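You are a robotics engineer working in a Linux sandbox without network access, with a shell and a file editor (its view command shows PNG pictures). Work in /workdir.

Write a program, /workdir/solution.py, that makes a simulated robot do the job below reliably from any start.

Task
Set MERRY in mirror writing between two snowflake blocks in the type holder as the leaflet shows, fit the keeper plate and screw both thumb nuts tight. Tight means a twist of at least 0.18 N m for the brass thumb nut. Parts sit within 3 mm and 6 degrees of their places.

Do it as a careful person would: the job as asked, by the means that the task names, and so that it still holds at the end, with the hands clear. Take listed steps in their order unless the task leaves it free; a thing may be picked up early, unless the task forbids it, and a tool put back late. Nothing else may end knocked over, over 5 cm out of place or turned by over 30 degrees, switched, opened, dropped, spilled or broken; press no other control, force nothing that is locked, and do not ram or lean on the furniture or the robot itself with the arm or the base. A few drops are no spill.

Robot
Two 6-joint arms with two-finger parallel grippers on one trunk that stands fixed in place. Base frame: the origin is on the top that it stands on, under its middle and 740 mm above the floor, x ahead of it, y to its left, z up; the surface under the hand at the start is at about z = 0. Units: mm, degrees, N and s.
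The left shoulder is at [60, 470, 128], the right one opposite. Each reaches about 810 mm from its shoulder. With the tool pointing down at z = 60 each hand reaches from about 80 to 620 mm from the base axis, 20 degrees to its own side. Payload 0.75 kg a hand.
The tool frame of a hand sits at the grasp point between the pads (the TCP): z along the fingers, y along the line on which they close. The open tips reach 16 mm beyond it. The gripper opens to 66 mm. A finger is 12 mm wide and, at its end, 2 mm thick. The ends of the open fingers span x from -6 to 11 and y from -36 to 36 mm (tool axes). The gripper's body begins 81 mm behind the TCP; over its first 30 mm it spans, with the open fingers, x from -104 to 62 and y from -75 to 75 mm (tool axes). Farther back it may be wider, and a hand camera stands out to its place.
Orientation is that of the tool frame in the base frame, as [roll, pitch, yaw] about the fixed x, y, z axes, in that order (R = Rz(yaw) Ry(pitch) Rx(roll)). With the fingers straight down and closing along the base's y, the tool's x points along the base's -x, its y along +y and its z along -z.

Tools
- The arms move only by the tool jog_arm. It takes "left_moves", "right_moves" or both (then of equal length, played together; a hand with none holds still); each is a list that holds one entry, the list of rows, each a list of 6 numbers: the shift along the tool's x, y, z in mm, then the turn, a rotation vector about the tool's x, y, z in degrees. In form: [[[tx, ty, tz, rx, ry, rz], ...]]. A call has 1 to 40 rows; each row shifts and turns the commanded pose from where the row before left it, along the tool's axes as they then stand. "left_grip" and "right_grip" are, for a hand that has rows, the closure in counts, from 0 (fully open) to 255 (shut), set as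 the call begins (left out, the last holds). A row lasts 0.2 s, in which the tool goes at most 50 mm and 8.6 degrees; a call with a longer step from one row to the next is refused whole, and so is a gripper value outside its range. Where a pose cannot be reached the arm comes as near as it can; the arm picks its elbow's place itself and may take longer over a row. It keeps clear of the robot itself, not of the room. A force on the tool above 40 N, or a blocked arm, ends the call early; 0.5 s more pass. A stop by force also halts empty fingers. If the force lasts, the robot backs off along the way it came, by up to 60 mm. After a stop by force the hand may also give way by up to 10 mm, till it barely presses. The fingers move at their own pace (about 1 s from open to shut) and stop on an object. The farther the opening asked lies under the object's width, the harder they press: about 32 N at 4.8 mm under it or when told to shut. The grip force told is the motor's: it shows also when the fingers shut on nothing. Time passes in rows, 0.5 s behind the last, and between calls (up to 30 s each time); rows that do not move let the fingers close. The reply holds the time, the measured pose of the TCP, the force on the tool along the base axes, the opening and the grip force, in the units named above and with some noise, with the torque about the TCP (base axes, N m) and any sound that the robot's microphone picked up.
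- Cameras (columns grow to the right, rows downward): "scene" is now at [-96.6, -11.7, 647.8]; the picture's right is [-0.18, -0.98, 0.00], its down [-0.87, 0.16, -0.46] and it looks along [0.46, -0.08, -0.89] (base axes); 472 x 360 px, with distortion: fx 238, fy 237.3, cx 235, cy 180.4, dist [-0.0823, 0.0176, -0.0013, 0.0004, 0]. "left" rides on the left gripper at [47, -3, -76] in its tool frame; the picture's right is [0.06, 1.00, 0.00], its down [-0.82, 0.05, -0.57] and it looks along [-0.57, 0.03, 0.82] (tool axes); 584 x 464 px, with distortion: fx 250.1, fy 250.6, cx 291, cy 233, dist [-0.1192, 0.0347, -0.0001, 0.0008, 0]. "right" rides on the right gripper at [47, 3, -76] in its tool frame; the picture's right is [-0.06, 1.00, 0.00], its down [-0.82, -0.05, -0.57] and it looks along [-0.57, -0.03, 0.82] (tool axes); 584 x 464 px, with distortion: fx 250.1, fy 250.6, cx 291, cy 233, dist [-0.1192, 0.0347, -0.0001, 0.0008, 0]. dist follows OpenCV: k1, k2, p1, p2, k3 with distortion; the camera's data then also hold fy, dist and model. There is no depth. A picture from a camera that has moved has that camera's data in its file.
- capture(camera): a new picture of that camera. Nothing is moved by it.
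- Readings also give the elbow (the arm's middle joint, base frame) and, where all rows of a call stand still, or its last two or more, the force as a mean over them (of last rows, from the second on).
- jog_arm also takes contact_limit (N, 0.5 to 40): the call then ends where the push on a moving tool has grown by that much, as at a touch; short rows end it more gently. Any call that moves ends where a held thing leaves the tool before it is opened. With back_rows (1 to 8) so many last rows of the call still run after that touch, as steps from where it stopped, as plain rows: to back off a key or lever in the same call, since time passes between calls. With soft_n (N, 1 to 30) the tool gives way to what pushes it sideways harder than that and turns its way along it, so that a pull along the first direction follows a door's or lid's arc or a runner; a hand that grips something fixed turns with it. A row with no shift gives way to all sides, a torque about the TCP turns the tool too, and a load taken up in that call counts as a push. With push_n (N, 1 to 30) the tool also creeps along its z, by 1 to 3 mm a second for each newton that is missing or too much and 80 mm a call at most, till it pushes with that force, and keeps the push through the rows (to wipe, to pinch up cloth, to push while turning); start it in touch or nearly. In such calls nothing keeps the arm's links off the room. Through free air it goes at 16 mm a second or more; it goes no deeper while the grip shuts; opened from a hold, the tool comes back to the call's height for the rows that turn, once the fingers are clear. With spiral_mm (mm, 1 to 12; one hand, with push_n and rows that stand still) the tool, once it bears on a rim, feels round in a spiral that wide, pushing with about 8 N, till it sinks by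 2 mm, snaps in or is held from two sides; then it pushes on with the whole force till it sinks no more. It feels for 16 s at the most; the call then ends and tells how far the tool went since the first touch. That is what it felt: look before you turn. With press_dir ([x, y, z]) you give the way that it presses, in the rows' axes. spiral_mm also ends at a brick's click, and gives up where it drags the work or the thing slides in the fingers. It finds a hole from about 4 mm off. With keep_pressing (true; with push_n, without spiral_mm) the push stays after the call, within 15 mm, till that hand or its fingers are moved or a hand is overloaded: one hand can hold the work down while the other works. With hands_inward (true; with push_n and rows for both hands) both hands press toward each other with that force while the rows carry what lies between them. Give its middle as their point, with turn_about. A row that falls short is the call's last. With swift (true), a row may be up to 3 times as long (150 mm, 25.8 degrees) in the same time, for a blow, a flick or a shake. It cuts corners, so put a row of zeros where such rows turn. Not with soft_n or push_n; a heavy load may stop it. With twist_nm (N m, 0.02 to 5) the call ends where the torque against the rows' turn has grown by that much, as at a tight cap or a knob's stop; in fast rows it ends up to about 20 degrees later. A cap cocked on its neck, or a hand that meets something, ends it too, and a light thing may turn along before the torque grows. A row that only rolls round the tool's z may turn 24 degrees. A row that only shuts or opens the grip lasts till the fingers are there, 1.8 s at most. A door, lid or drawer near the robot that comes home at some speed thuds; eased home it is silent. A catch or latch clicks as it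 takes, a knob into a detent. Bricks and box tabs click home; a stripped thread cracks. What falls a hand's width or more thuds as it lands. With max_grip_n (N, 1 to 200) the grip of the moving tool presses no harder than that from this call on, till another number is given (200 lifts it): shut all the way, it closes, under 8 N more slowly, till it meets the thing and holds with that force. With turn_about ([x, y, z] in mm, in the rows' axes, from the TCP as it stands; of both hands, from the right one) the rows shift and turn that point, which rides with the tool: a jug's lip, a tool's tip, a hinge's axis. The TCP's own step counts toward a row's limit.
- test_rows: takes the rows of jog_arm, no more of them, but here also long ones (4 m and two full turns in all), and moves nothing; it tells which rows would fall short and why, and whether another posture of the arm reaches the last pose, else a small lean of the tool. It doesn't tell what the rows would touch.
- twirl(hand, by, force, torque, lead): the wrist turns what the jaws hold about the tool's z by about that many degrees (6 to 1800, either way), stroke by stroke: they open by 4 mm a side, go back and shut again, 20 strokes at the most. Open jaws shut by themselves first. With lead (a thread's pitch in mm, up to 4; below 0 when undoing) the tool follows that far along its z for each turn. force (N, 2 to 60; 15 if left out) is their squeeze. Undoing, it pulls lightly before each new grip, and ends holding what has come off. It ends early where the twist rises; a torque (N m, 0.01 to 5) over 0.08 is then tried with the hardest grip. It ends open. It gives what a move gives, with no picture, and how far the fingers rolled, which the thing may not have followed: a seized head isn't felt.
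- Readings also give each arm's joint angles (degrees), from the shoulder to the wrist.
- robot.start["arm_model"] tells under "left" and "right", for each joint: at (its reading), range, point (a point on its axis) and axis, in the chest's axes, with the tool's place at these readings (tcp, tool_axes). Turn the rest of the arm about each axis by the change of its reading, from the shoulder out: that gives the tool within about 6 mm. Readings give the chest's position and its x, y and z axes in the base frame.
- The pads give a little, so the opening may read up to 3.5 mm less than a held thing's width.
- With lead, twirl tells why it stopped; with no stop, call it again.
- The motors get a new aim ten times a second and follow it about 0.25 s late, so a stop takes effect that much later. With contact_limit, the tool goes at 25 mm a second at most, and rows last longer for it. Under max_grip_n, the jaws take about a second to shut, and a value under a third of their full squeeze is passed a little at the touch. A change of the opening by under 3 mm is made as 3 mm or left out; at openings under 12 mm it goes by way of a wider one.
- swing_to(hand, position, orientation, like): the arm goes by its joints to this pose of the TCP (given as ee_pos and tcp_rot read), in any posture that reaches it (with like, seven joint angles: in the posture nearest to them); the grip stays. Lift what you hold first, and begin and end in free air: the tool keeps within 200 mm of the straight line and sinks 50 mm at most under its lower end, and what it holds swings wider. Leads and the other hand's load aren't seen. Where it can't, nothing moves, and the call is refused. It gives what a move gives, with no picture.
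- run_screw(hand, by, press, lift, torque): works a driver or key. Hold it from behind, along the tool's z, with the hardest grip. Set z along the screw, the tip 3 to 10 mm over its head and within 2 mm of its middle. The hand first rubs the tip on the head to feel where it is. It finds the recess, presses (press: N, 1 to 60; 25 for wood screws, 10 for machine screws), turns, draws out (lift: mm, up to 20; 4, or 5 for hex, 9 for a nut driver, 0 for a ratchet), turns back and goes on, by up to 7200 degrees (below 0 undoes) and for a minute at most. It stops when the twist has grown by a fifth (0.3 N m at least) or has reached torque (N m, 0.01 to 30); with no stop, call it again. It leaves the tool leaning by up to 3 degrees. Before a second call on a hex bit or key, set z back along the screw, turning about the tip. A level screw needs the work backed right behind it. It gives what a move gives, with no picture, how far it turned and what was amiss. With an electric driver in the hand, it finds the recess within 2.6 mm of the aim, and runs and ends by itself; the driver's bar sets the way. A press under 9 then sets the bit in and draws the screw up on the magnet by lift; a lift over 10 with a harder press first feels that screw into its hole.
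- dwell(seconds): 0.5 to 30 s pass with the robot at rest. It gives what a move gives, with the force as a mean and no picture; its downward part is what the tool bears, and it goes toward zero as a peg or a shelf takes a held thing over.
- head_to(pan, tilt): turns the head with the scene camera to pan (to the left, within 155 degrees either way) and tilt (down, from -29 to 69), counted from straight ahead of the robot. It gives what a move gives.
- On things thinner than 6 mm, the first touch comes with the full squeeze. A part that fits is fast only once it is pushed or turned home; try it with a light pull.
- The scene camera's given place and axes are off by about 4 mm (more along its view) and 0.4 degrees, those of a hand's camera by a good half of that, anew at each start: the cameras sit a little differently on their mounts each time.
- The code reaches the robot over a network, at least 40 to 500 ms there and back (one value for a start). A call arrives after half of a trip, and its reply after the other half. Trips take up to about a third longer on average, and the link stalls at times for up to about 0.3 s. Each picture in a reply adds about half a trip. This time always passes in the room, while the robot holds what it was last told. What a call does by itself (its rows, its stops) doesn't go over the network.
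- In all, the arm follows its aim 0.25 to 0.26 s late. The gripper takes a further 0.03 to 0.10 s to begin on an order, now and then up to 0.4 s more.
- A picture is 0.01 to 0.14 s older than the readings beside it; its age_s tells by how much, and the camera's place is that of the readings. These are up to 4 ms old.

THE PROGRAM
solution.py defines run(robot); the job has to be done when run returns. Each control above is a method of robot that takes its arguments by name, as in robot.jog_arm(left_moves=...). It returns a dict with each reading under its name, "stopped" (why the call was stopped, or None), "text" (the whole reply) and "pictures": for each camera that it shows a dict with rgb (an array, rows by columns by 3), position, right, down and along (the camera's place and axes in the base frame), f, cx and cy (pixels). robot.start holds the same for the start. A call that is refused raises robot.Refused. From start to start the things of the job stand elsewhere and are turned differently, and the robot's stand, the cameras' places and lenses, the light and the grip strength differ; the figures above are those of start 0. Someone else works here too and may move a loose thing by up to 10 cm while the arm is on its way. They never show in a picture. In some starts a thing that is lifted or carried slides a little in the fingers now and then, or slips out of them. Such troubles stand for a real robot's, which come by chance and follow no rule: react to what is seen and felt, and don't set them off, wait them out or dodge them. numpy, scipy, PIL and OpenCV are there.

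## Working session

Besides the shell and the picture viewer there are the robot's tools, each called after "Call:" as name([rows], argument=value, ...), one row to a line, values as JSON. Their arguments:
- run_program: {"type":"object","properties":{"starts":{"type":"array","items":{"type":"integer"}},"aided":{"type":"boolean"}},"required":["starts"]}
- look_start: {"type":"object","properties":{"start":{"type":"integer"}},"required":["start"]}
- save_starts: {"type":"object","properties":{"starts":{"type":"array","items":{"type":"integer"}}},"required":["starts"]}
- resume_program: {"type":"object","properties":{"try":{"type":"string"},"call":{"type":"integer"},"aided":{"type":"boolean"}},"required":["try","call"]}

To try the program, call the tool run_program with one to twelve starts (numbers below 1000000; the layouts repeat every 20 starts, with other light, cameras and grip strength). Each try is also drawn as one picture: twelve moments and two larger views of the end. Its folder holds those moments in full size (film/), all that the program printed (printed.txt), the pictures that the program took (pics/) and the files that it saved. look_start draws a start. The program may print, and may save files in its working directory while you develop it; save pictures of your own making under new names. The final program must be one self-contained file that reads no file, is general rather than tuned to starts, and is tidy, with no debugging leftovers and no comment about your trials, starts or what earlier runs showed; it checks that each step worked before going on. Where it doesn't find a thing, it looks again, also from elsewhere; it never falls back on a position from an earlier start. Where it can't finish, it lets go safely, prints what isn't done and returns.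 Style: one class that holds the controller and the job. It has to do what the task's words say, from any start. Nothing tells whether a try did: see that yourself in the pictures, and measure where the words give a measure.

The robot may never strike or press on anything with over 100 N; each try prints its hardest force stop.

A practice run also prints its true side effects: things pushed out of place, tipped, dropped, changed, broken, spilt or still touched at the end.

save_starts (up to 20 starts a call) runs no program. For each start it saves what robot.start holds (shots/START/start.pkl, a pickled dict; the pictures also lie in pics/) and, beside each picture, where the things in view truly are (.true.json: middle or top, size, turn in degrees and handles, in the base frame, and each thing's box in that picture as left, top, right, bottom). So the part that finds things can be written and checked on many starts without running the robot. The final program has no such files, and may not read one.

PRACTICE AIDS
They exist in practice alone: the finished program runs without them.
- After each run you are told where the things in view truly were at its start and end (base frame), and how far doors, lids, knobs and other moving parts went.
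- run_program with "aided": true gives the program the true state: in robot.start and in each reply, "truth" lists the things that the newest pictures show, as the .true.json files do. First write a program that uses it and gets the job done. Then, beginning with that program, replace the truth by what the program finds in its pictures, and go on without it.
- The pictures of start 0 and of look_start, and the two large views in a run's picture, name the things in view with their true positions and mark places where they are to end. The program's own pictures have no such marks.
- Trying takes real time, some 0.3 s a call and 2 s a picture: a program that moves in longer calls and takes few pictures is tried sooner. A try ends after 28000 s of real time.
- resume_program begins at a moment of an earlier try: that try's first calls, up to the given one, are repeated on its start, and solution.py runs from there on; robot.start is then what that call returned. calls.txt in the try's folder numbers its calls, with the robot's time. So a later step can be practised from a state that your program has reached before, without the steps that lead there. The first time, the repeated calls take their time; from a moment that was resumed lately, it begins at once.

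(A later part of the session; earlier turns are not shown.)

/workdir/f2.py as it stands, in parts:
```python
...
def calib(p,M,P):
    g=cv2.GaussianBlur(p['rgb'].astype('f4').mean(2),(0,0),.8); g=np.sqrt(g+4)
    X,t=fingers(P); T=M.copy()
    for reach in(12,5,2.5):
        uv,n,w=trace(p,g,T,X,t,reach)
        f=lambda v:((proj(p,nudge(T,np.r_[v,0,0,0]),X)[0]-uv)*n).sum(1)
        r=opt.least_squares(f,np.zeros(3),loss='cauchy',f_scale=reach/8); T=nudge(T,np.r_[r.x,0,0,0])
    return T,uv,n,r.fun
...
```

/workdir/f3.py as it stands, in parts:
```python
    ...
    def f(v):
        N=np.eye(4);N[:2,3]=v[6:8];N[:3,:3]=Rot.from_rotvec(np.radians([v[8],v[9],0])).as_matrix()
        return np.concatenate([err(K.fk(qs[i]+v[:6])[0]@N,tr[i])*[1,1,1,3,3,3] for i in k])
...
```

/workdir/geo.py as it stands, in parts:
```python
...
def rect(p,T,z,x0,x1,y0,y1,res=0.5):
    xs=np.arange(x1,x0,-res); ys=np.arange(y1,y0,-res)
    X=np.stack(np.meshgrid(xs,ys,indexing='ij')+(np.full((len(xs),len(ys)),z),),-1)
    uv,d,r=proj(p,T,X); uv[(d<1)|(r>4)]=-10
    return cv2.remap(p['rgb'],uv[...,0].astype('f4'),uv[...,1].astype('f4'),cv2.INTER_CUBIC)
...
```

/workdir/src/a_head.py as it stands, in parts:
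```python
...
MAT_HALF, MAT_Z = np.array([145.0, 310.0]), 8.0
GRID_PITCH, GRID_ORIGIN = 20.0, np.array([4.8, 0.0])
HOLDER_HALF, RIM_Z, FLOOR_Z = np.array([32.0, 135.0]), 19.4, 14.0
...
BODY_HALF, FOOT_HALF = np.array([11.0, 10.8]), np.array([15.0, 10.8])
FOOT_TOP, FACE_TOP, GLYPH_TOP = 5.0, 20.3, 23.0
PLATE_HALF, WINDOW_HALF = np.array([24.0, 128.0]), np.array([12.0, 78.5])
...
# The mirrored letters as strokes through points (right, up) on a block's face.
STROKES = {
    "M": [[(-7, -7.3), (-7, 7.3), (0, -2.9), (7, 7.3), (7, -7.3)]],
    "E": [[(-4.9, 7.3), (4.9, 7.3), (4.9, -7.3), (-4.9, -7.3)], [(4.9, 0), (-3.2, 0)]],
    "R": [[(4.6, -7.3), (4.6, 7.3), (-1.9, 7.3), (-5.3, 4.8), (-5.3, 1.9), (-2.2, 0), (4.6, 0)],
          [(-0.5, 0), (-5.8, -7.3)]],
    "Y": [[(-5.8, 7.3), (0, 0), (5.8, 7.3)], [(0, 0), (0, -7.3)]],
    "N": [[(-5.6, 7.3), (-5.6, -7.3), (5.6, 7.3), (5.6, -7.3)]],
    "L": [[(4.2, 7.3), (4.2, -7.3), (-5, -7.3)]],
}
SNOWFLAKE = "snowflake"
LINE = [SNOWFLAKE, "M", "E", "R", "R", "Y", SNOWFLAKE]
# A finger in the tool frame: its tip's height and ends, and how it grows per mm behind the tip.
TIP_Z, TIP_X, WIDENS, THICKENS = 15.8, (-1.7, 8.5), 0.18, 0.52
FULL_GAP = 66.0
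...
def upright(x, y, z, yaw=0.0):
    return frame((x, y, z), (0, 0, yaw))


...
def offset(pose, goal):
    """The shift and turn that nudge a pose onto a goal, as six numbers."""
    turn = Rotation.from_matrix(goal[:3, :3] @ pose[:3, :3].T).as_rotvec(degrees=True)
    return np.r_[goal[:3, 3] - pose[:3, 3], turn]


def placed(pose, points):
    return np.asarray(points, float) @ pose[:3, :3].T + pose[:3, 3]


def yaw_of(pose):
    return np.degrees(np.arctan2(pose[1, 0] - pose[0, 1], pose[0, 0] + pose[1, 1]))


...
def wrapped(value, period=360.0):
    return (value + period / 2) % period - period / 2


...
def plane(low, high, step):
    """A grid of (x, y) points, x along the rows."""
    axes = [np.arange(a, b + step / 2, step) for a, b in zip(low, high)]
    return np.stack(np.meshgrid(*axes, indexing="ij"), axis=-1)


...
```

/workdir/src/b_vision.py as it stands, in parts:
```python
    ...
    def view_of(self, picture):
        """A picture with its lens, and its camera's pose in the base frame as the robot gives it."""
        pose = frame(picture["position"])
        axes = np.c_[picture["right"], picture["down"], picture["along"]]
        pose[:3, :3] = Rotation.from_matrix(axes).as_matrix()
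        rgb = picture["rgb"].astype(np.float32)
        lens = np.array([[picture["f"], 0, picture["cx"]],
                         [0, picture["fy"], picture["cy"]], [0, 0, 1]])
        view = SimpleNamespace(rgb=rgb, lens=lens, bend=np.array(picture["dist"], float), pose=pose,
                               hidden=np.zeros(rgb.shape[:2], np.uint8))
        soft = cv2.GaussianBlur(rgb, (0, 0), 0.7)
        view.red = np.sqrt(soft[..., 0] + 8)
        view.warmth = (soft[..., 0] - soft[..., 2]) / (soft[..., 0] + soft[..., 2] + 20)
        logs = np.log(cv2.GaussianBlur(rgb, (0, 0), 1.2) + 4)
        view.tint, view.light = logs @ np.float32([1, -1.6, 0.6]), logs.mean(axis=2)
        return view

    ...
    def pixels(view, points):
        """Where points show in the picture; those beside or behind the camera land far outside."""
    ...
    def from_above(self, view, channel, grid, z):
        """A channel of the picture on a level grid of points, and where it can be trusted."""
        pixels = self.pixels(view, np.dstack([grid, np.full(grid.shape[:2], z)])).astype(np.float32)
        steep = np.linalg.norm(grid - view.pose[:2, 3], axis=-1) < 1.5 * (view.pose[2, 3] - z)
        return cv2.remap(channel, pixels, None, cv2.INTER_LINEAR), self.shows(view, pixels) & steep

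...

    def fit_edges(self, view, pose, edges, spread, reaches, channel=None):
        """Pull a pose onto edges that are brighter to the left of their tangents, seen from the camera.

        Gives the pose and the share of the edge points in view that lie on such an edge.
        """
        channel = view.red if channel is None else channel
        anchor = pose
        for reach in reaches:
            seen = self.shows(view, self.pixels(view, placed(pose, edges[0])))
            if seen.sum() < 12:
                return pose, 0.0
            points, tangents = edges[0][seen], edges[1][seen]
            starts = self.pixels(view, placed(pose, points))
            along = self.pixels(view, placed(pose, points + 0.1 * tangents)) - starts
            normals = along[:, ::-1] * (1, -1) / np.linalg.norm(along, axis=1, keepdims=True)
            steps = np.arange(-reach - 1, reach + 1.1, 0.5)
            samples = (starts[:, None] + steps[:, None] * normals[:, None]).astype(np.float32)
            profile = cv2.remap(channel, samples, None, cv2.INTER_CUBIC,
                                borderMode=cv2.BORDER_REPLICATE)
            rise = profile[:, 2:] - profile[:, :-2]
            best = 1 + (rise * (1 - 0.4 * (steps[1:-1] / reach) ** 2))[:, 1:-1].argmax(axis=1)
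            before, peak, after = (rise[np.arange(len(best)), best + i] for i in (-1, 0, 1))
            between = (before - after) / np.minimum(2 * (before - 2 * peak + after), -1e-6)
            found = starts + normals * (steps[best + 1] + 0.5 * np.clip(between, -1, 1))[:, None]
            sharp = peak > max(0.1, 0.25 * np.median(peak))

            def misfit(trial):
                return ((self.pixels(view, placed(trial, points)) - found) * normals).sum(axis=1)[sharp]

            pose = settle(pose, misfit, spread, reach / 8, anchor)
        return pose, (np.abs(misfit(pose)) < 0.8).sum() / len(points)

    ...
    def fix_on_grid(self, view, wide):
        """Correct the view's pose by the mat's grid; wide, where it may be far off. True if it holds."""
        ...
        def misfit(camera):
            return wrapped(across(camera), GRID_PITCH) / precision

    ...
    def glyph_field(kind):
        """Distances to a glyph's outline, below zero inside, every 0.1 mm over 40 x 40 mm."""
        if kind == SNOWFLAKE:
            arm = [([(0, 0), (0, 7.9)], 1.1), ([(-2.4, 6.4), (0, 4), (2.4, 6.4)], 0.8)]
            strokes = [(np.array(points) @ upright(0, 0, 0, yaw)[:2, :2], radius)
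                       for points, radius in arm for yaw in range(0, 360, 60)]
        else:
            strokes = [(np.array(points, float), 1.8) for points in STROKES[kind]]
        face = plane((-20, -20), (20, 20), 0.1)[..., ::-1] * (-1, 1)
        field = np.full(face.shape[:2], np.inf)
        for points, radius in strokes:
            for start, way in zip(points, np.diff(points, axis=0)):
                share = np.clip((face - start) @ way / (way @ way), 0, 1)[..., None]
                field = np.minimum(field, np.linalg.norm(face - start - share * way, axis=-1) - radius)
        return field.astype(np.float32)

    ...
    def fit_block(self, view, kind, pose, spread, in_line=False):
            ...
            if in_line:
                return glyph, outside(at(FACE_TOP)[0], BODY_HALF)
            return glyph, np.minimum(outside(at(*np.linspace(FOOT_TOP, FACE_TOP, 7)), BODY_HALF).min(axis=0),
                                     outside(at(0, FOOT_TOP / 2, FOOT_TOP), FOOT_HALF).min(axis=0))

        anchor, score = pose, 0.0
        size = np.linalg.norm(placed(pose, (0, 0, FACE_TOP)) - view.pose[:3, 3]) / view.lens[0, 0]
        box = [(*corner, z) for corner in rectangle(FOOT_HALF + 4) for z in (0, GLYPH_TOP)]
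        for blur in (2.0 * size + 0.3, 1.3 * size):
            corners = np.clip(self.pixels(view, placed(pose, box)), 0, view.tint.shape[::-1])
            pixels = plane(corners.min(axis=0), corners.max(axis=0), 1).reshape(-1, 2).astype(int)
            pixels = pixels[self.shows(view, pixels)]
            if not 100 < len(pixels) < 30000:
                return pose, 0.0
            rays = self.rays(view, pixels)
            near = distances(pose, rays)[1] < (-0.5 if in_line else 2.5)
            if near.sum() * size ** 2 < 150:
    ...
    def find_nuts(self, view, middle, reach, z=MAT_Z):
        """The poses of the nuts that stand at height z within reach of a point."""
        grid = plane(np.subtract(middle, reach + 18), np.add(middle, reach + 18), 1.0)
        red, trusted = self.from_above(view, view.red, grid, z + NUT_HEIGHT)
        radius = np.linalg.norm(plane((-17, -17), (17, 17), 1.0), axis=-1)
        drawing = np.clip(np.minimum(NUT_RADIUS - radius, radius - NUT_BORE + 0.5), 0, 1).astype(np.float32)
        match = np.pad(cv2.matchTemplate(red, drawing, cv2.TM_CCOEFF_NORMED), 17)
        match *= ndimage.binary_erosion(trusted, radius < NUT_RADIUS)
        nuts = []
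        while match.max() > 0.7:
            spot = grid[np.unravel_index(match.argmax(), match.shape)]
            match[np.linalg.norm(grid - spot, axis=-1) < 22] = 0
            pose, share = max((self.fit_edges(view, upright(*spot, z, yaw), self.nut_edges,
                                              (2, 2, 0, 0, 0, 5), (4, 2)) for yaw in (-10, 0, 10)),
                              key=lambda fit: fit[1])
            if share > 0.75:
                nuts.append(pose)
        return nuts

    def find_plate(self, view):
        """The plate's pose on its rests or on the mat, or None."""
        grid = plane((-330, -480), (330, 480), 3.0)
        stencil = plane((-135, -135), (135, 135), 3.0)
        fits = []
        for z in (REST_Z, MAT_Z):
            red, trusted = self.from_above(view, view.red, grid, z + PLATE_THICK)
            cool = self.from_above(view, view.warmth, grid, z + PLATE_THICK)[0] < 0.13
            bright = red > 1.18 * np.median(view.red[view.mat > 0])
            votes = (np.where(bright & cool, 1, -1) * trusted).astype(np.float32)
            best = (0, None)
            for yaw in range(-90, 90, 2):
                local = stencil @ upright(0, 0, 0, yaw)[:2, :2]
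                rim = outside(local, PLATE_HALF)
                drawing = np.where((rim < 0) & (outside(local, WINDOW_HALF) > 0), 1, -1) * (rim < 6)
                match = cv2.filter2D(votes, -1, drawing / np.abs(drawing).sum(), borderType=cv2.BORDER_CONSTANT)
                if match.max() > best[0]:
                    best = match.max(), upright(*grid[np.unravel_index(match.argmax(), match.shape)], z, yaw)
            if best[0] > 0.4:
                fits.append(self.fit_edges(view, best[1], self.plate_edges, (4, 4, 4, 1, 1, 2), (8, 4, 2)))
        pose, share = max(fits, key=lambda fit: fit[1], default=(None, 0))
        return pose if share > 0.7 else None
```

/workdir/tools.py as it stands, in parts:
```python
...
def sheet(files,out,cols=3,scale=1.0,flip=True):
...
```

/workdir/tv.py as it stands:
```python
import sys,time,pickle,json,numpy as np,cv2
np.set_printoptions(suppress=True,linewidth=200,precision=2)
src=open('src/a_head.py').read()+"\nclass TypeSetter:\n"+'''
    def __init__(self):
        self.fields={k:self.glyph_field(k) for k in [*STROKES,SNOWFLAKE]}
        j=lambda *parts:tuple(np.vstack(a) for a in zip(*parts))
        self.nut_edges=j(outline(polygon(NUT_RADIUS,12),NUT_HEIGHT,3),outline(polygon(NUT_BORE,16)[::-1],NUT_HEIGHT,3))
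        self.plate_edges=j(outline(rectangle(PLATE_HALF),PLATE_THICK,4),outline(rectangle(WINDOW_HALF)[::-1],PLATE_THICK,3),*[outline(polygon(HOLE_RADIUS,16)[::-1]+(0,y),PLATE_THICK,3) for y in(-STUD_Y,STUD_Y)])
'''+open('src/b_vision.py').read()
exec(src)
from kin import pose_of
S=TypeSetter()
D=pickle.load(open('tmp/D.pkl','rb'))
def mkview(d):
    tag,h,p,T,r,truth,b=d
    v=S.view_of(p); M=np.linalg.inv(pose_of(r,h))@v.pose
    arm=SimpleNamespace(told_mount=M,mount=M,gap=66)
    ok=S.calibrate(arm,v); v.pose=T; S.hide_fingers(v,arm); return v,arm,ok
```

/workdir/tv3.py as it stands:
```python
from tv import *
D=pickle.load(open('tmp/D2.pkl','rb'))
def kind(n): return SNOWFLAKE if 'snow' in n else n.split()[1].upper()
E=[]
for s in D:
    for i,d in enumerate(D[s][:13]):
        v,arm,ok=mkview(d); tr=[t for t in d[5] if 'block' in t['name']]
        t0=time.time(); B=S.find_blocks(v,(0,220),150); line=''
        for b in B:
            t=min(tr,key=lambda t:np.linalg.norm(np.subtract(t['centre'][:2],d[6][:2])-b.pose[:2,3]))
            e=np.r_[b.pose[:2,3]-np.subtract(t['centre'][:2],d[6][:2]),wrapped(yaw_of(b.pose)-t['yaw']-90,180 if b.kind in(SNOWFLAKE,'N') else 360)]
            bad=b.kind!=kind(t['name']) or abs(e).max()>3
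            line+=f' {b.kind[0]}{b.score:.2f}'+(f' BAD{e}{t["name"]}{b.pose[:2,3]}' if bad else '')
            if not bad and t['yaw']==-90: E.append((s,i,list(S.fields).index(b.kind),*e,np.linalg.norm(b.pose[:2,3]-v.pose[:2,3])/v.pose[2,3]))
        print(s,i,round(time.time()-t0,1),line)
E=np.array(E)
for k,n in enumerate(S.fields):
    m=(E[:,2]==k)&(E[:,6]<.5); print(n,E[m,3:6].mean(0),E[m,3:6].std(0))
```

```bash
cd /workdir && python3 - <<'E'
s=open('src/a_head.py').read()
a=s.index("STROKES = {"); b=s.index("SNOWFLAKE = ")
s=s[:a]+'''STROKES = {
    "M": [[(-6.9, -7), (-6.9, 7), (0, -2.8), (6.9, 7), (6.9, -7)]],
    "E": [[(-4.6, 7.3), (4.6, 7.3), (4.6, -7.3), (-4.6, -7.3)], [(4.6, 0), (-3, 0)]],
    "R": [[(4.8, -7.2), (4.8, 7.2), (-2.2, 7.2), (-4.8, 5.2), (-4.8, 2.1), (-2.5, 0), (4.8, 0)],
          [(0, 0), (-5.2, -7.2)]],
    "Y": [[(-5.7, 7.1), (0, -0.4), (5.7, 7.1)], [(0, -0.4), (0, -7.1)]],
    "N": [[(-5.4, 7), (-5.4, -7), (5.4, 7), (5.4, -7)]],
    "L": [[(4.4, 7.3), (4.4, -7.3), (-4.7, -7.3)]],
}
'''+s[b:]
s=s.replace("5.0, 20.3, 23.0","6.0, 21.3, 23.0")
open('src/a_head.py','w').write(s)
s=open('src/b_vision.py').read()
s=s.replace("[([(0, 0), (0, 7.9)], 1.1), ([(-2.4, 6.4), (0, 4), (2.4, 6.4)], 0.8)]","[([(0, 0), (0, 7.2)], 1.15), ([(-1.7, 6.1), (0, 4.5), (1.7, 6.1)], 0.8)]").replace("(np.array(points, float), 1.8)","(np.array(points, float), 1.55)").replace("(2.0 * size + 0.3, 1.3 * size)","(2.2 * size + 0.3, 1.7 * size)")
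open('src/b_vision.py','w').write(s)
E
python3 tv3.py | tail -22
cat > tv6.py <<'E'
from tv import *
D=pickle.load(open('tmp/D2.pkl','rb'))
for s in D:
    for i,d in enumerate(D[s]):
        if i<11: continue
        v,arm,ok=mkview(d); S.fix_on_grid(v,False); line=''
        t0=time.time()
        if i>15:
          for n in S.find_nuts(v,(0,-200),150):
            tr=[t for t in d[5] if 'nut' in t['name']]
            t=min(tr,key=lambda t:np.linalg.norm(np.subtract(t['centre'][:2],d[6][:2])-n[:2,3]))
            line+=f" {np.r_[n[:2,3]-np.subtract(t['centre'][:2],d[6][:2]),wrapped(yaw_of(n)-t['yaw'],30)]}"
        t1=time.time(); P=S.find_plate(v)
        print(s,i,d[0],line,'| plate',None if P is None else offset(np.eye(4),P),round(t1-t0,1),round(time.time()-t1,1))
E
python3 tv6.py
```

```text
13 11 0.7  L0.93 R0.94 s0.89 M0.93
13 12 0.2  R0.90
14 0 1.2  L0.95 R0.96 Y0.96 M0.93 N0.92 s0.91 s0.91 R0.94 E0.92
14 1 1.0  Y0.93 L0.97 N0.92 R0.95 R0.95 s0.92 s0.92 E0.94
14 2 1.2  E0.96 R0.97 L0.93 Y0.95 s0.92 N0.96 M0.91
14 3 0.5  Y0.98 N0.96 M0.97
14 4 1.0  E0.97 R0.97 N0.94 L0.93 s0.93 Y0.91
14 5 0.9  s0.96 R0.96 M0.97 Y0.92
14 6 1.3  R0.96 E0.97 s0.95 L0.91 M0.93 s0.90
14 7 0.7  Y0.97 N0.97 M0.93 R0.94
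14 8 1.3  M0.96 L0.96 s0.95 s0.93
14 9 1.2  L0.97 Y0.96 M0.92 s0.96 s0.94 R0.96
14 10 1.2  N0.95 R0.97 Y0.90 M0.92 s0.94
14 11 1.4  L0.96 R0.96 Y0.93 s0.92 s0.93 N0.92 E0.92
14 12 0.3  R0.93 s0.84
M [-0.03  0.2   0.13] [0.06 0.15 0.19]
E [0.09 0.22 0.14] [0.1  0.14 0.68]
R [0.1  0.21 0.21] [0.09 0.13 0.24]
Y [-0.02  0.25 -0.  ] [0.08 0.13 0.18]
N [0.06 0.26 0.24] [0.12 0.1  0.16]
L [-0.12  0.15  0.07] [0.06 0.14 0.23]
snowflake [-0.01  0.17 -0.04] [0.08 0.15 0.24]
2 11 holder  | plate None 0.0 0.6
2 12 holder  | plate None 0.0 0.6
2 13 stud  | plate None 0.0 0.6
2 14 stud  | plate None 0.0 0.7
2 15 stud  | plate None 0.0 0.7
2 16 nuts  [ 0.03  0.39 -8.8 ] | plate None 0.1 0.7
2 17 nut  [-0.   -0.04  0.61] | plate None 0.1 0.7
2 18 nut  [-0.04  0.08  0.31] | plate None 0.1 0.7
2 19 plate  [0.19 0.47 6.45] | plate None 0.1 0.7
2 20 plate  | plate None 0.0 0.9
2 21 holder  | plate None 0.0 1.1
2 22 stud  [0.18 0.36 0.61] | plate None 0.1 0.9
2 23 stud  | plate None 0.1 1.2
2 24 stud  | plate None 0.1 1.1
5 11 holder  | plate None 0.0 1.1
5 12 holder  | plate None 0.0 0.7
5 13 stud  | plate None 0.0 0.7
5 14 stud  | plate None 0.0 0.6
5 15 stud  | plate None 0.0 1.1
5 16 nuts  | plate None 0.2 1.2
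5 17 nut  [-0.15  0.08  0.4 ] | plate None 0.1 0.9
5 18 nut  [-0.05  0.12 -0.33] | plate None 0.1 0.6
5 19 plate  [ 0.04 -0.05 10.24] | plate None 0.0 0.7
5 20 plate  | plate None 0.0 0.8
5 21 holder  | plate None 0.0 0.8
5 22 stud  | plate None 0.1 1.1
5 23 stud  | plate None 0.1 1.1
5 24 stud  | plate None 0.1 1.1
8 11 holder  | plate None 0.0 1.1
8 12 holder  | plate None 0.0 1.0
8 13 stud  | plate None 0.0 0.7
8 14 stud  | plate None 0.0 0.7
8 15 stud  | plate None 0.0 0.6
8 16 nuts  [ 0.08  0.01 -8.36] | plate None 0.1 0.6
8 17 nut  | plate None 0.0 0.6
8 18 nut  [ 0.02  0.16 -0.04] [ 0.06  0.31 -2.95] | plate None 0.1 0.5
8 19 plate  | plate [105.08 -40.21  21.11   0.61  -0.32  -0.02] 0.0 0.6
8 20 plate  | plate [105.04 -38.64  21.14   0.03  -0.01  -0.01] 0.0 0.6
8 21 holder  | plate None 0.0 0.6
8 22 stud  [-0.08  0.24  0.85] | plate None 0.0 0.6
8 23 stud  [-0.02  0.11 -0.26] | plate [103.83 -39.57  20.75  -0.31   0.65  -0.33] 0.0 0.6
8 24 stud  | plate None 0.0 0.6
12 11 holder  | plate None 0.0 0.5
12 12 holder  | plate None 0.0 0.5
12 13 stud  | plate None 0.0 0.6
12 14 stud  | plate None 0.0 0.5
12 15 stud  | plate None 0.0 0.5
12 16 nuts  [0.06 0.33 1.12] | plate None 0.1 0.5
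12 17 nut  [-0.1   0.04  0.64] | plate None 0.0 0.5
12 18 nut  [-0.13  0.18 -0.12] | plate None 0.1 0.5
12 19 plate  [0.01 0.09 8.5 ] | plate None 0.0 0.6
12 20 plate  | plate None 0.0 0.6
12 21 holder  | plate None 0.0 0.5
12 22 stud  | plate None 0.1 0.5
12 23 stud  | plate None 0.0 0.5
12 24 stud  | plate None 0.0 0.5
13 11 holder  | plate None 0.0 0.5
13 12 holder  | plate None 0.0 0.5
13 13 stud  | plate None 0.0 0.5
13 14 stud  | plate None 0.0 0.5
13 15 stud  | plate None 0.0 0.5
13 16 nuts  [ -0.04   0.15 -10.23] [ 0.1   0.1  -8.63] | plate None 0.1 0.6
13 17 nut  [ 0.    0.11 -0.09] | plate None 0.0 0.5
13 18 nut  [-0.04  0.03 -8.56] [ 0.02  0.12 -0.02] | plate None 0.0 0.5
13 19 plate  [ 0.03  0.41 -8.14] | plate [105.18 -39.72  20.33  -0.03   0.05  -0.04] 0.0 0.6
13 20 plate  | plate [105.09 -39.12  20.87  -0.    -0.52  -0.  ] 0.0 0.6
13 21 holder  | plate None 0.0 0.5
13 22 stud  [-0.13  0.26 -7.14] [-0.05  0.31  0.06] | plate None 0.1 0.5
13 23 stud  [ 0.04  0.11 -0.55] | plate None 0.0 0.5
13 24 stud  | plate None 0.0 0.5
14 11 holder  | plate None 0.0 0.5
14 12 holder  | plate None 0.0 0.6
14 13 stud  | plate None 0.0 0.5
14 14 stud  | plate None 0.0 0.5
14 15 stud  | plate None 0.0 0.5
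14 16 nuts  | plate None 0.1 0.5
14 17 nut  [-0.17  0.15 -0.29] | plate None 0.0 0.5
14 18 nut  [-0.09  0.02 -1.13] | plate None 0.1 0.5
14 19 plate  | plate None 0.0 0.6
14 20 plate  | plate None 0.0 0.5
14 21 holder  | plate None 0.0 0.5
14 22 stud  | plate None 0.1 0.5
14 23 stud  | plate None 0.0 0.5
14 24 stud  | plate [ 64.99 -32.9   20.57  -2.25  -4.31  -1.13] 0.0 0.6
```

```bash
cd /workdir && cat > tv7.py <<'E'
from tv import *
import tools
from geo import rect
D=pickle.load(open('tmp/D2.pkl','rb'))
ims=[]
for s in (2,5,8,12):
    for i in (20,):
        d=D[s][i]; v,arm,ok=mkview(d)
        P,sh=S.fit_edges(v,upright(105,-40,20),S.plate_edges,(4,4,4,1,1,2),(8,4,2)); print(s,offset(np.eye(4),P),sh)
        P,sh=S.fit_edges(v,upright(105,-40,20),S.plate_edges,(4,4,0,0,0,2),(4,2)); print(s,offset(np.eye(4),P),sh)
        im=cv2.cvtColor(rect(d[2],d[3],25,70,140,-180,50,0.125),cv2.COLOR_RGB2BGR)
        for x,y,z in placed(upright(105,-40,20),S.plate_edges[0]): cv2.circle(im,(round((50-y)*8),round((140-x)*8)),1,(0,0,255),-1)
        ims.append(im)
tools.sheet(ims[::2]+ims[3:],'tmp/a.png',1,1,False)
E
python3 tv7.py
```

```text
2 [104.88 -39.83  20.35  -0.     0.16   0.01] 0.5836575875486382
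2 [104.86 -39.73  20.     0.     0.    -0.  ] 0.5758754863813229
5 [105.07 -37.66  21.75  -0.03   0.02   0.04] 0.542016806722689
5 [104.71 -40.01  20.     0.     0.     0.01] 0.5413223140495868
8 [105.03 -38.65  21.17   0.06  -0.2   -0.  ] 0.75
8 [104.92 -39.92  20.     0.     0.     0.03] 0.724
12 [105.17 -37.48  22.08  -0.08  -0.25   0.  ] 0.5375
12 [104.67 -40.23  20.     0.     0.    -0.03] 0.5286885245901639
```

View /workdir/tmp/a.png

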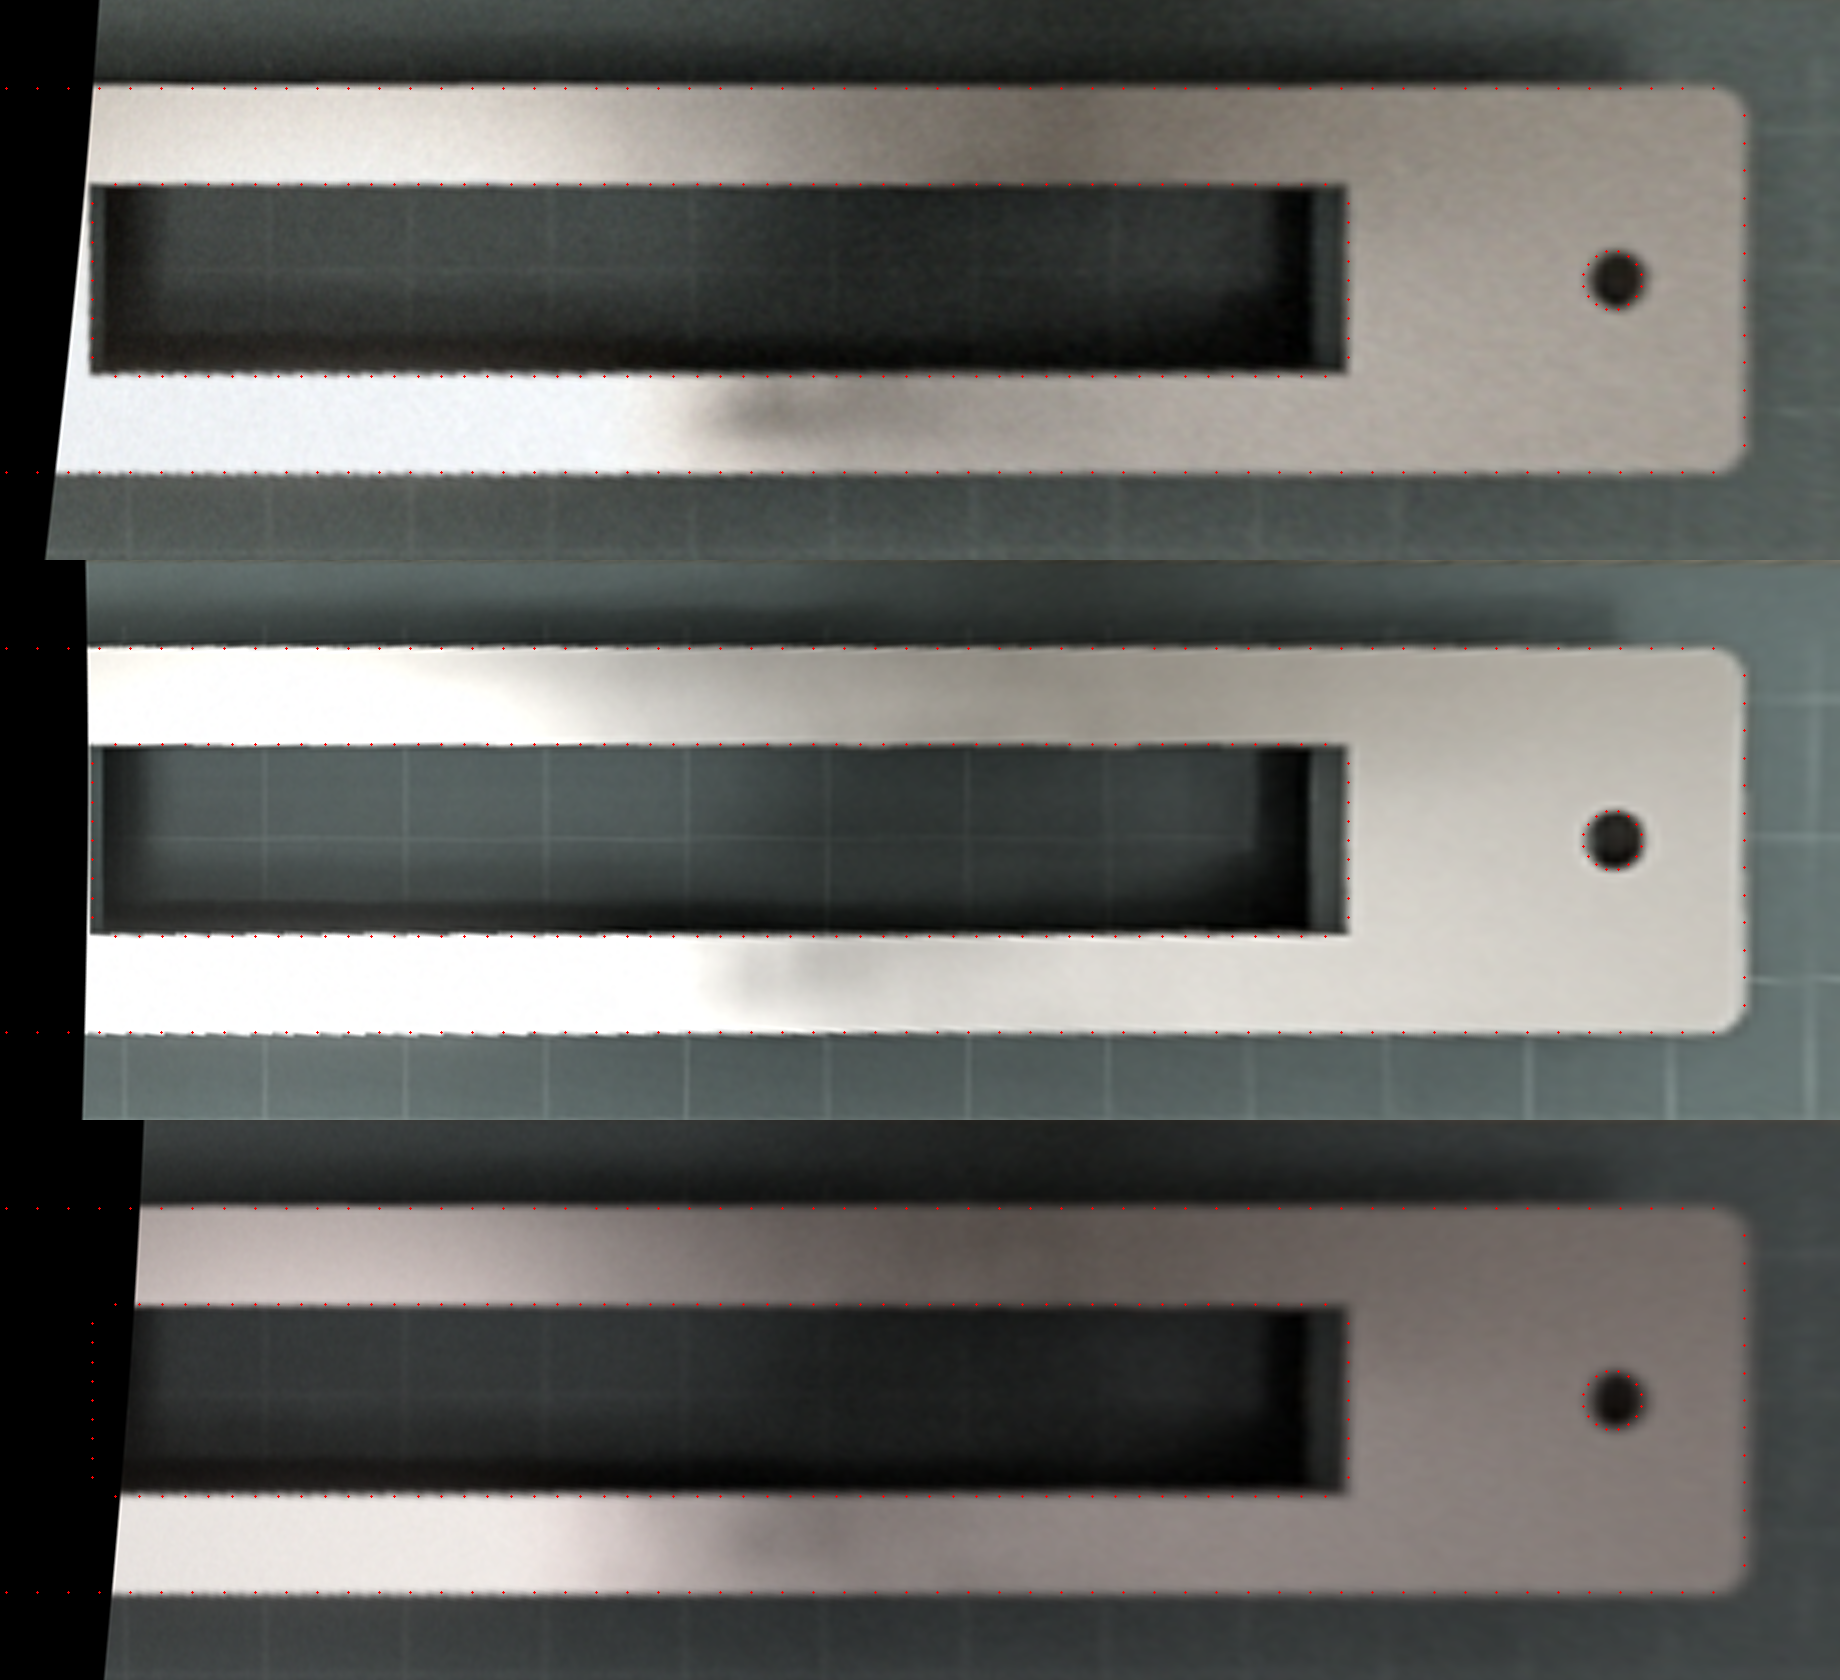

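```bash
cd /workdir && python3 - <<'E'
s=open('src/b_vision.py').read()
s=s.replace("        view.red = np.sqrt(soft[..., 0] + 8)\n","        view.red = cv2.GaussianBlur((rgb[..., 0] / 255) ** 2.2, (0, 0), 0.8)\n")
s=s.replace("def fit_edges(self, view, pose, edges, spread, reaches, channel=None):","def fit_edges(self, view, pose, edges, spread, reaches):").replace("        channel = view.red if channel is None else channel\n","").replace("profile = cv2.remap(channel, samples, None, cv2.INTER_CUBIC,\n                                borderMode=cv2.BORDER_REPLICATE)","profile = cv2.remap(view.red, samples, None, cv2.INTER_CUBIC, borderMode=cv2.BORDER_REPLICATE)")
s=s.replace("sharp = peak > max(0.1, 0.25 * np.median(peak))","sharp = peak > 0.08 * profile[np.arange(len(best)), best + 1] + 0.001\n            if sharp.sum() < 12:\n                return pose, 0.0")
s=s.replace('''                return ((self.pixels(view, placed(trial, points)) - found) * normals).sum(axis=1)[sharp]
''','''                return ((self.pixels(view, placed(trial, points)) - found) * normals).sum(axis=1)[sharp]
''')
s=s.replace("return pose, (np.abs(misfit(pose)) < 0.8).sum() / len(points)","self.dbg = points[sharp], normals[sharp], found[sharp], misfit(pose)\n        return pose, np.sum(1 / (1 + misfit(pose) ** 4)) / len(points)")
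s=s.replace("red, trusted = self.from_above(view, view.red, grid, z + NUT_HEIGHT)","red, trusted = self.from_above(view, view.red ** 0.25, grid, z + NUT_HEIGHT)")
s=s.replace("bright = red > 1.18 * np.median","bright = red > 1.9 * np.median")
open('src/b_vision.py','w').write(s)
s=open('f2.py').read()
s=s.replace("g=cv2.GaussianBlur(p['rgb'].astype('f4').mean(2),(0,0),.8); g=np.sqrt(g+4)","g=cv2.GaussianBlur((p['rgb'][...,0].astype('f4')/255)**2.2,(0,0),.8)")
open('f2.py','w').write(s)
E
python3 f2.py | head -5; python3 tv7.py; python3 tv6.py | grep -v "  | plate None"
```

```text
[-1.05  9.48 16.03  0.17 -0.    0.53 -0.  ] 0.09349026081261169
[-0.99  9.54 16.1   0.17 -0.    0.53 -0.  ] 0.0927019226480745
[-0.93  9.6  16.17  0.17  0.    0.53 -0.  ] 0.09272671848559787
[-0.87  9.66 16.24  0.17  0.    0.53 -0.  ] 0.09269282488607919
[ 0.45  0.67 -0.53  0.09  0.07 -0.04] [ 0.6  -0.21  0.3  -0.19  0.05 -0.07] [2.09 1.11 2.37 0.2  0.09 0.15]
2 [105.12 -39.74  20.46   0.08   0.12  -0.03] 0.9941046317313801
2 [105.1  -40.02  20.     0.     0.    -0.03] 0.965040747814752
5 [105.01 -39.95  20.13   0.05   0.21   0.03] 0.998928429473218
5 [105.01 -39.99  20.     0.     0.     0.03] 0.9983665054538295
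8 [105.02 -39.88  20.25   0.07   0.39  -0.  ] 0.9891477210342285
8 [105.04 -40.02  20.     0.     0.    -0.01] 0.9851519114554005
12 [105.02 -39.93  20.27   0.01  -0.01   0.  ] 0.9982201460524295
12 [105.01 -40.19  20.     0.     0.    -0.  ] 0.9976021076225876
2 16 nuts  [-0.01  0.15 -0.05] [0.03 0.13 5.28] | plate None 0.1 0.5
2 17 nut  [ 0.04  0.09 -0.26] | plate None 0.0 0.5
2 18 nut  [0.04 0.04 4.9 ] [-0.03  0.12  0.87] | plate None 0.1 0.6
2 19 plate  [-0.11  0.17 -5.8 ] | plate [105.07 -39.61  20.42  -0.03   0.23  -0.  ] 0.0 0.6
2 20 plate  | plate [105.12 -39.74  20.45   0.09   0.07  -0.03] 0.0 0.6
2 22 stud  [-0.12  0.15  5.66] [0.04 0.23 0.36] | plate None 0.1 0.6
2 23 stud  [0.   0.11 0.23] | plate [104.71 -40.01  20.26   0.19   0.08   0.16] 0.0 0.6
5 16 nuts  [ 0.01  0.17 -0.7 ] [ 0.14  0.18 -6.63] | plate None 0.1 0.6
5 17 nut  [0.   0.09 0.5 ] | plate None 0.0 0.6
5 18 nut  [ 0.11  0.07 -4.55] [ 0.05  0.12 -0.63] | plate None 0.0 0.6
5 19 plate  [-0.11  0.09  5.97] | plate [105.06 -39.74  20.5    0.1    0.12  -0.05] 0.0 0.6
5 20 plate  | plate [105.   -39.94  20.14   0.06   0.26   0.03] 0.0 0.6
5 22 stud  [-0.1   0.22  4.97] [-0.04  0.04 -8.09] | plate None 0.1 0.6
5 23 stud  [0.02 0.12 0.61] | plate [106.12 -40.    18.79  -0.47  -0.23  -0.43] 0.0 0.6
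8 16 nuts  [ 0.05  0.1  -0.11] [ 0.04  0.07 -5.2 ] | plate None 0.1 0.6
8 18 nut  [ 0.04  0.14 -0.17] [ 0.09  0.34 -0.95] | plate None 0.1 0.6
8 19 plate  | plate [105.07 -39.69  20.3    0.11   0.54   0.01] 0.0 0.6
8 20 plate  | plate [105.02 -39.9   20.24   0.07   0.4    0.  ] 0.0 0.6
8 22 stud  [-0.1   0.11  5.01] | plate None 0.0 0.6
8 23 stud  [0.01 0.12 0.03] | plate [105.3  -40.11  19.59   0.03   0.05   0.06] 0.0 0.6
12 16 nuts  [0.01 0.11 1.37] [-0.11  0.15  5.96] | plate None 0.1 0.6
12 17 nut  [0.01 0.16 0.15] | plate None 0.0 0.6
12 18 nut  [ 0.03  0.06 -0.02] [-0.    0.16 -0.33] | plate None 0.1 0.6
12 19 plate  [ 0.01 -0.05  6.94] | plate [105.06 -39.71  20.6    0.07   0.08  -0.03] 0.0 0.6
12 20 plate  | plate [105.02 -39.97  20.25   0.02   0.01   0.  ] 0.0 0.6
12 22 stud  [-0.2   0.02 -6.81] [-0.08  0.08  4.78] | plate None 0.1 0.6
12 23 stud  [-0.02  0.11 -0.03] | plate [105.95 -40.08  19.21  -0.24  -0.24  -0.25] 0.0 0.6
13 16 nuts  [ 0.05  0.16 -0.04] [ 0.04  0.1  -0.18] | plate None 0.1 0.6
13 17 nut  [0.02 0.12 0.25] | plate None 0.0 0.6
13 18 nut  [0.05 0.05 4.4 ] [ 0.01  0.13 -0.14] | plate None 0.1 0.6
13 19 plate  [0.06 0.3  7.63] | plate [105.11 -39.71  20.54   0.12  -0.16  -0.02] 0.0 0.6
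13 20 plate  | plate [105.08 -40.    20.26   0.08  -0.01  -0.  ] 0.0 0.6
13 22 stud  [-0.1   0.13 -4.92] [0.05 0.06 0.6 ] | plate None 0.1 0.6
13 23 stud  [ 0.05  0.12 -0.42] | plate None 0.0 0.6
14 16 nuts  [0.07 0.12 1.09] [-0.11  0.16  0.12] | plate None 0.1 0.6
14 17 nut  [-0.02  0.15 -0.49] | plate None 0.0 0.6
14 18 nut  [ 0.1   0.12 -3.95] [ 0.02  0.11 -0.4 ] | plate None 0.1 0.6
14 19 plate  | plate [105.09 -39.81  20.48   0.06   0.16  -0.02] 0.0 0.6
14 20 plate  | plate [105.02 -39.91  20.19   0.04   0.17   0.01] 0.0 0.6
14 22 stud  [-0.08 -0.01  0.57] [0.07 0.05 0.17] | plate None 0.1 0.6
14 23 stud  [ 0.01  0.1  -0.01] | plate None 0.0 0.6
14 24 stud  | plate [ 68.03 -32.06  15.95  -0.18 -14.22  -0.55] 0.0 0.6
```

```bash
cd /workdir && python3 f3.py "[-1.9,8.6,16.0,.17,0,.53,0]" | grep -v '^    ' | head -24
sed -i 's/np.array(\[4.8, 0.0\])/np.array([4.78, -0.13])/; s/15.8, (-1.7, 8.5), 0.18, 0.52/16.0, (-1.9, 8.6), 0.17, 0.53/' src/a_head.py
sed -i 's/np.sum(1 \/ (1 + misfit(pose) \*\* 4))/np.sum(1 \/ (1 + misfit(pose) ** 2))/' src/b_vision.py
cat > tv8.py <<'E'
from tv import *
import tools
from geo import rect
D=pickle.load(open('tmp/D2.pkl','rb'))
ims=[]
for s in D:
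    for i in (11,12,21):
        d=D[s][i]; v,arm,ok=mkview(d); S.fix_on_grid(v,False)
        g=plane((-36,-60),(36,60),.1); a,ok=S.from_above(v,v.red,g,19.4); m=ok.all(0); pr=a[:,m].mean(1); dv=np.gradient(pr)
        x=g[:,0,0]; f=lambda lo,hi,sg:round(x[(x>lo)&(x<hi)][(sg*dv[(x>lo)&(x<hi)]).argmax()],2)
        print(s,i,v.pose[:3,3],f(-18,-12,1),f(12,18,-1))
    for i in (13,14,15,22,23,24):
        d=D[s][i]; v,arm,ok=mkview(d); S.fix_on_grid(v,False); y=112 if i<16 else -112
        if s in(8,13,14):
            im=cv2.cvtColor(rect(d[2],v.pose,44,-7.5,7.5,y-7.5,y+7.5,0.05),cv2.COLOR_RGB2BGR); im=(255*(im/max(im.max(),1))).astype('u1'); cv2.circle(im,(150,150),60,(0,0,255));cv2.circle(im,(150,150),2,(0,0,255)); ims.append(im)
tools.sheet(ims,'tmp/a.png',6,1,False)
E
python3 tv8.py
```

```text
2 left [ 1.81  1.08 -1.5 ] [0.08 0.11 0.15]
  axis [-0.09  0.09  0.07 -0.19] 0.5138762880480954
2 right [ 0.77  1.46 -2.13] [0.18 0.05 0.07]
  axis [-0.47  0.17 -0.16 -0.1 ] 0.4080763956378348
5 left [ 3.33  0.05 -3.83] [0.04 0.06 0.07]
  axis [-0.   -0.07 -0.04 -0.33] 0.2946856235250435
5 right [-1.68  0.29  1.83] [0.08 0.06 0.02]
  axis [ 0.06  0.13  0.1  -0.26] 0.24797180116434106
8 left [-0.38  1.35 -3.64] [0.03 0.08 0.15]
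  axis [-0.15 -0.44  0.04 -0.31] 0.31687226641640825
8 right [ 0.94  0.11 -2.37] [0.06 0.09 0.16]
  axis [-0.15  0.18  0.1  -0.12] 0.3576755228388058
12 left [-3.51  0.44  1.54] [0.05 0.06 0.27]
  axis [-0.32 -0.25  0.24 -0.27] 0.28429866592966846
12 right [ 3.36  0.02 -0.76] [0.04 0.04 0.04]
  axis [ 0.09  0.26 -0.14 -0.11] 0.1487009612219211
13 left [-3.11  2.55 -1.72] [1.1  0.93 3.24]
  axis [-2.43  1.21 -0.14 -0.11] 0.7023432825957912
13 right [ 0.81  0.67 -2.14] [0.08 0.06 0.14]
  axis [-0.18  0.22 -0.12 -0.32] 0.34873827247085387
14 left [ 3.9   1.01 -6.12] [0.05 0.06 0.41]
  axis [-0.31 -0.22  0.09 -0.27] 0.47426806786921816
14 right [ 1.22 -2.13  2.2 ] [0.06 0.1  0.11]
  axis [-0.23  0.26 -0.16 -0.17] 0.28588397022672946
2 11 [-11.46  32.39 186.37] -13.9 13.4
2 12 [-28.7  -92.85 163.89] -14.2 12.8
2 21 [ 11.9   30.65 156.04] -13.0 14.2
5 11 [ -5.11  39.58 175.21] -13.9 13.7
5 12 [ -4.48 -86.82 153.84] -13.6 13.4
5 21 [  3.31  33.29 145.21] -13.4 13.8
8 11 [  4.26  47.69 184.03] -13.7 14.0
8 12 [  2.73 -80.44 160.29] -13.6 13.8
8 21 [  5.01  36.5  156.48] -13.5 14.0
12 11 [  0.72  48.59 175.73] -13.7 13.8
12 12 [  1.33 -78.22 154.7 ] -13.6 13.7
12 21 [ 10.4   35.44 147.84] -13.1 14.2
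13 11 [-154.72   99.06  158.7 ] -18.0 12.0
13 12 [-181.23   35.36  146.33] -18.0 12.0
13 21 [  5.78  33.81 150.75] -12.2 13.8
14 11 [-77.63 107.88 192.35] -15.4 12.0
14 12 [-141.18   -1.9   184.63] -15.5 12.0
14 21 [  8.16  31.93 136.28] -12.8 14.1/workdir/tv8.py:9: RuntimeWarning: Mean of empty slice.
  g=plane((-36,-60),(36,60),.1); a,ok=S.from_above(v,v.red,g,19.4); m=ok.all(0); pr=a[:,m].mean(1); dv=np.gradient(pr)
numpy/_core/_methods.py:136: RuntimeWarning: invalid value encountered in divide
  ret = um.true_divide(
```

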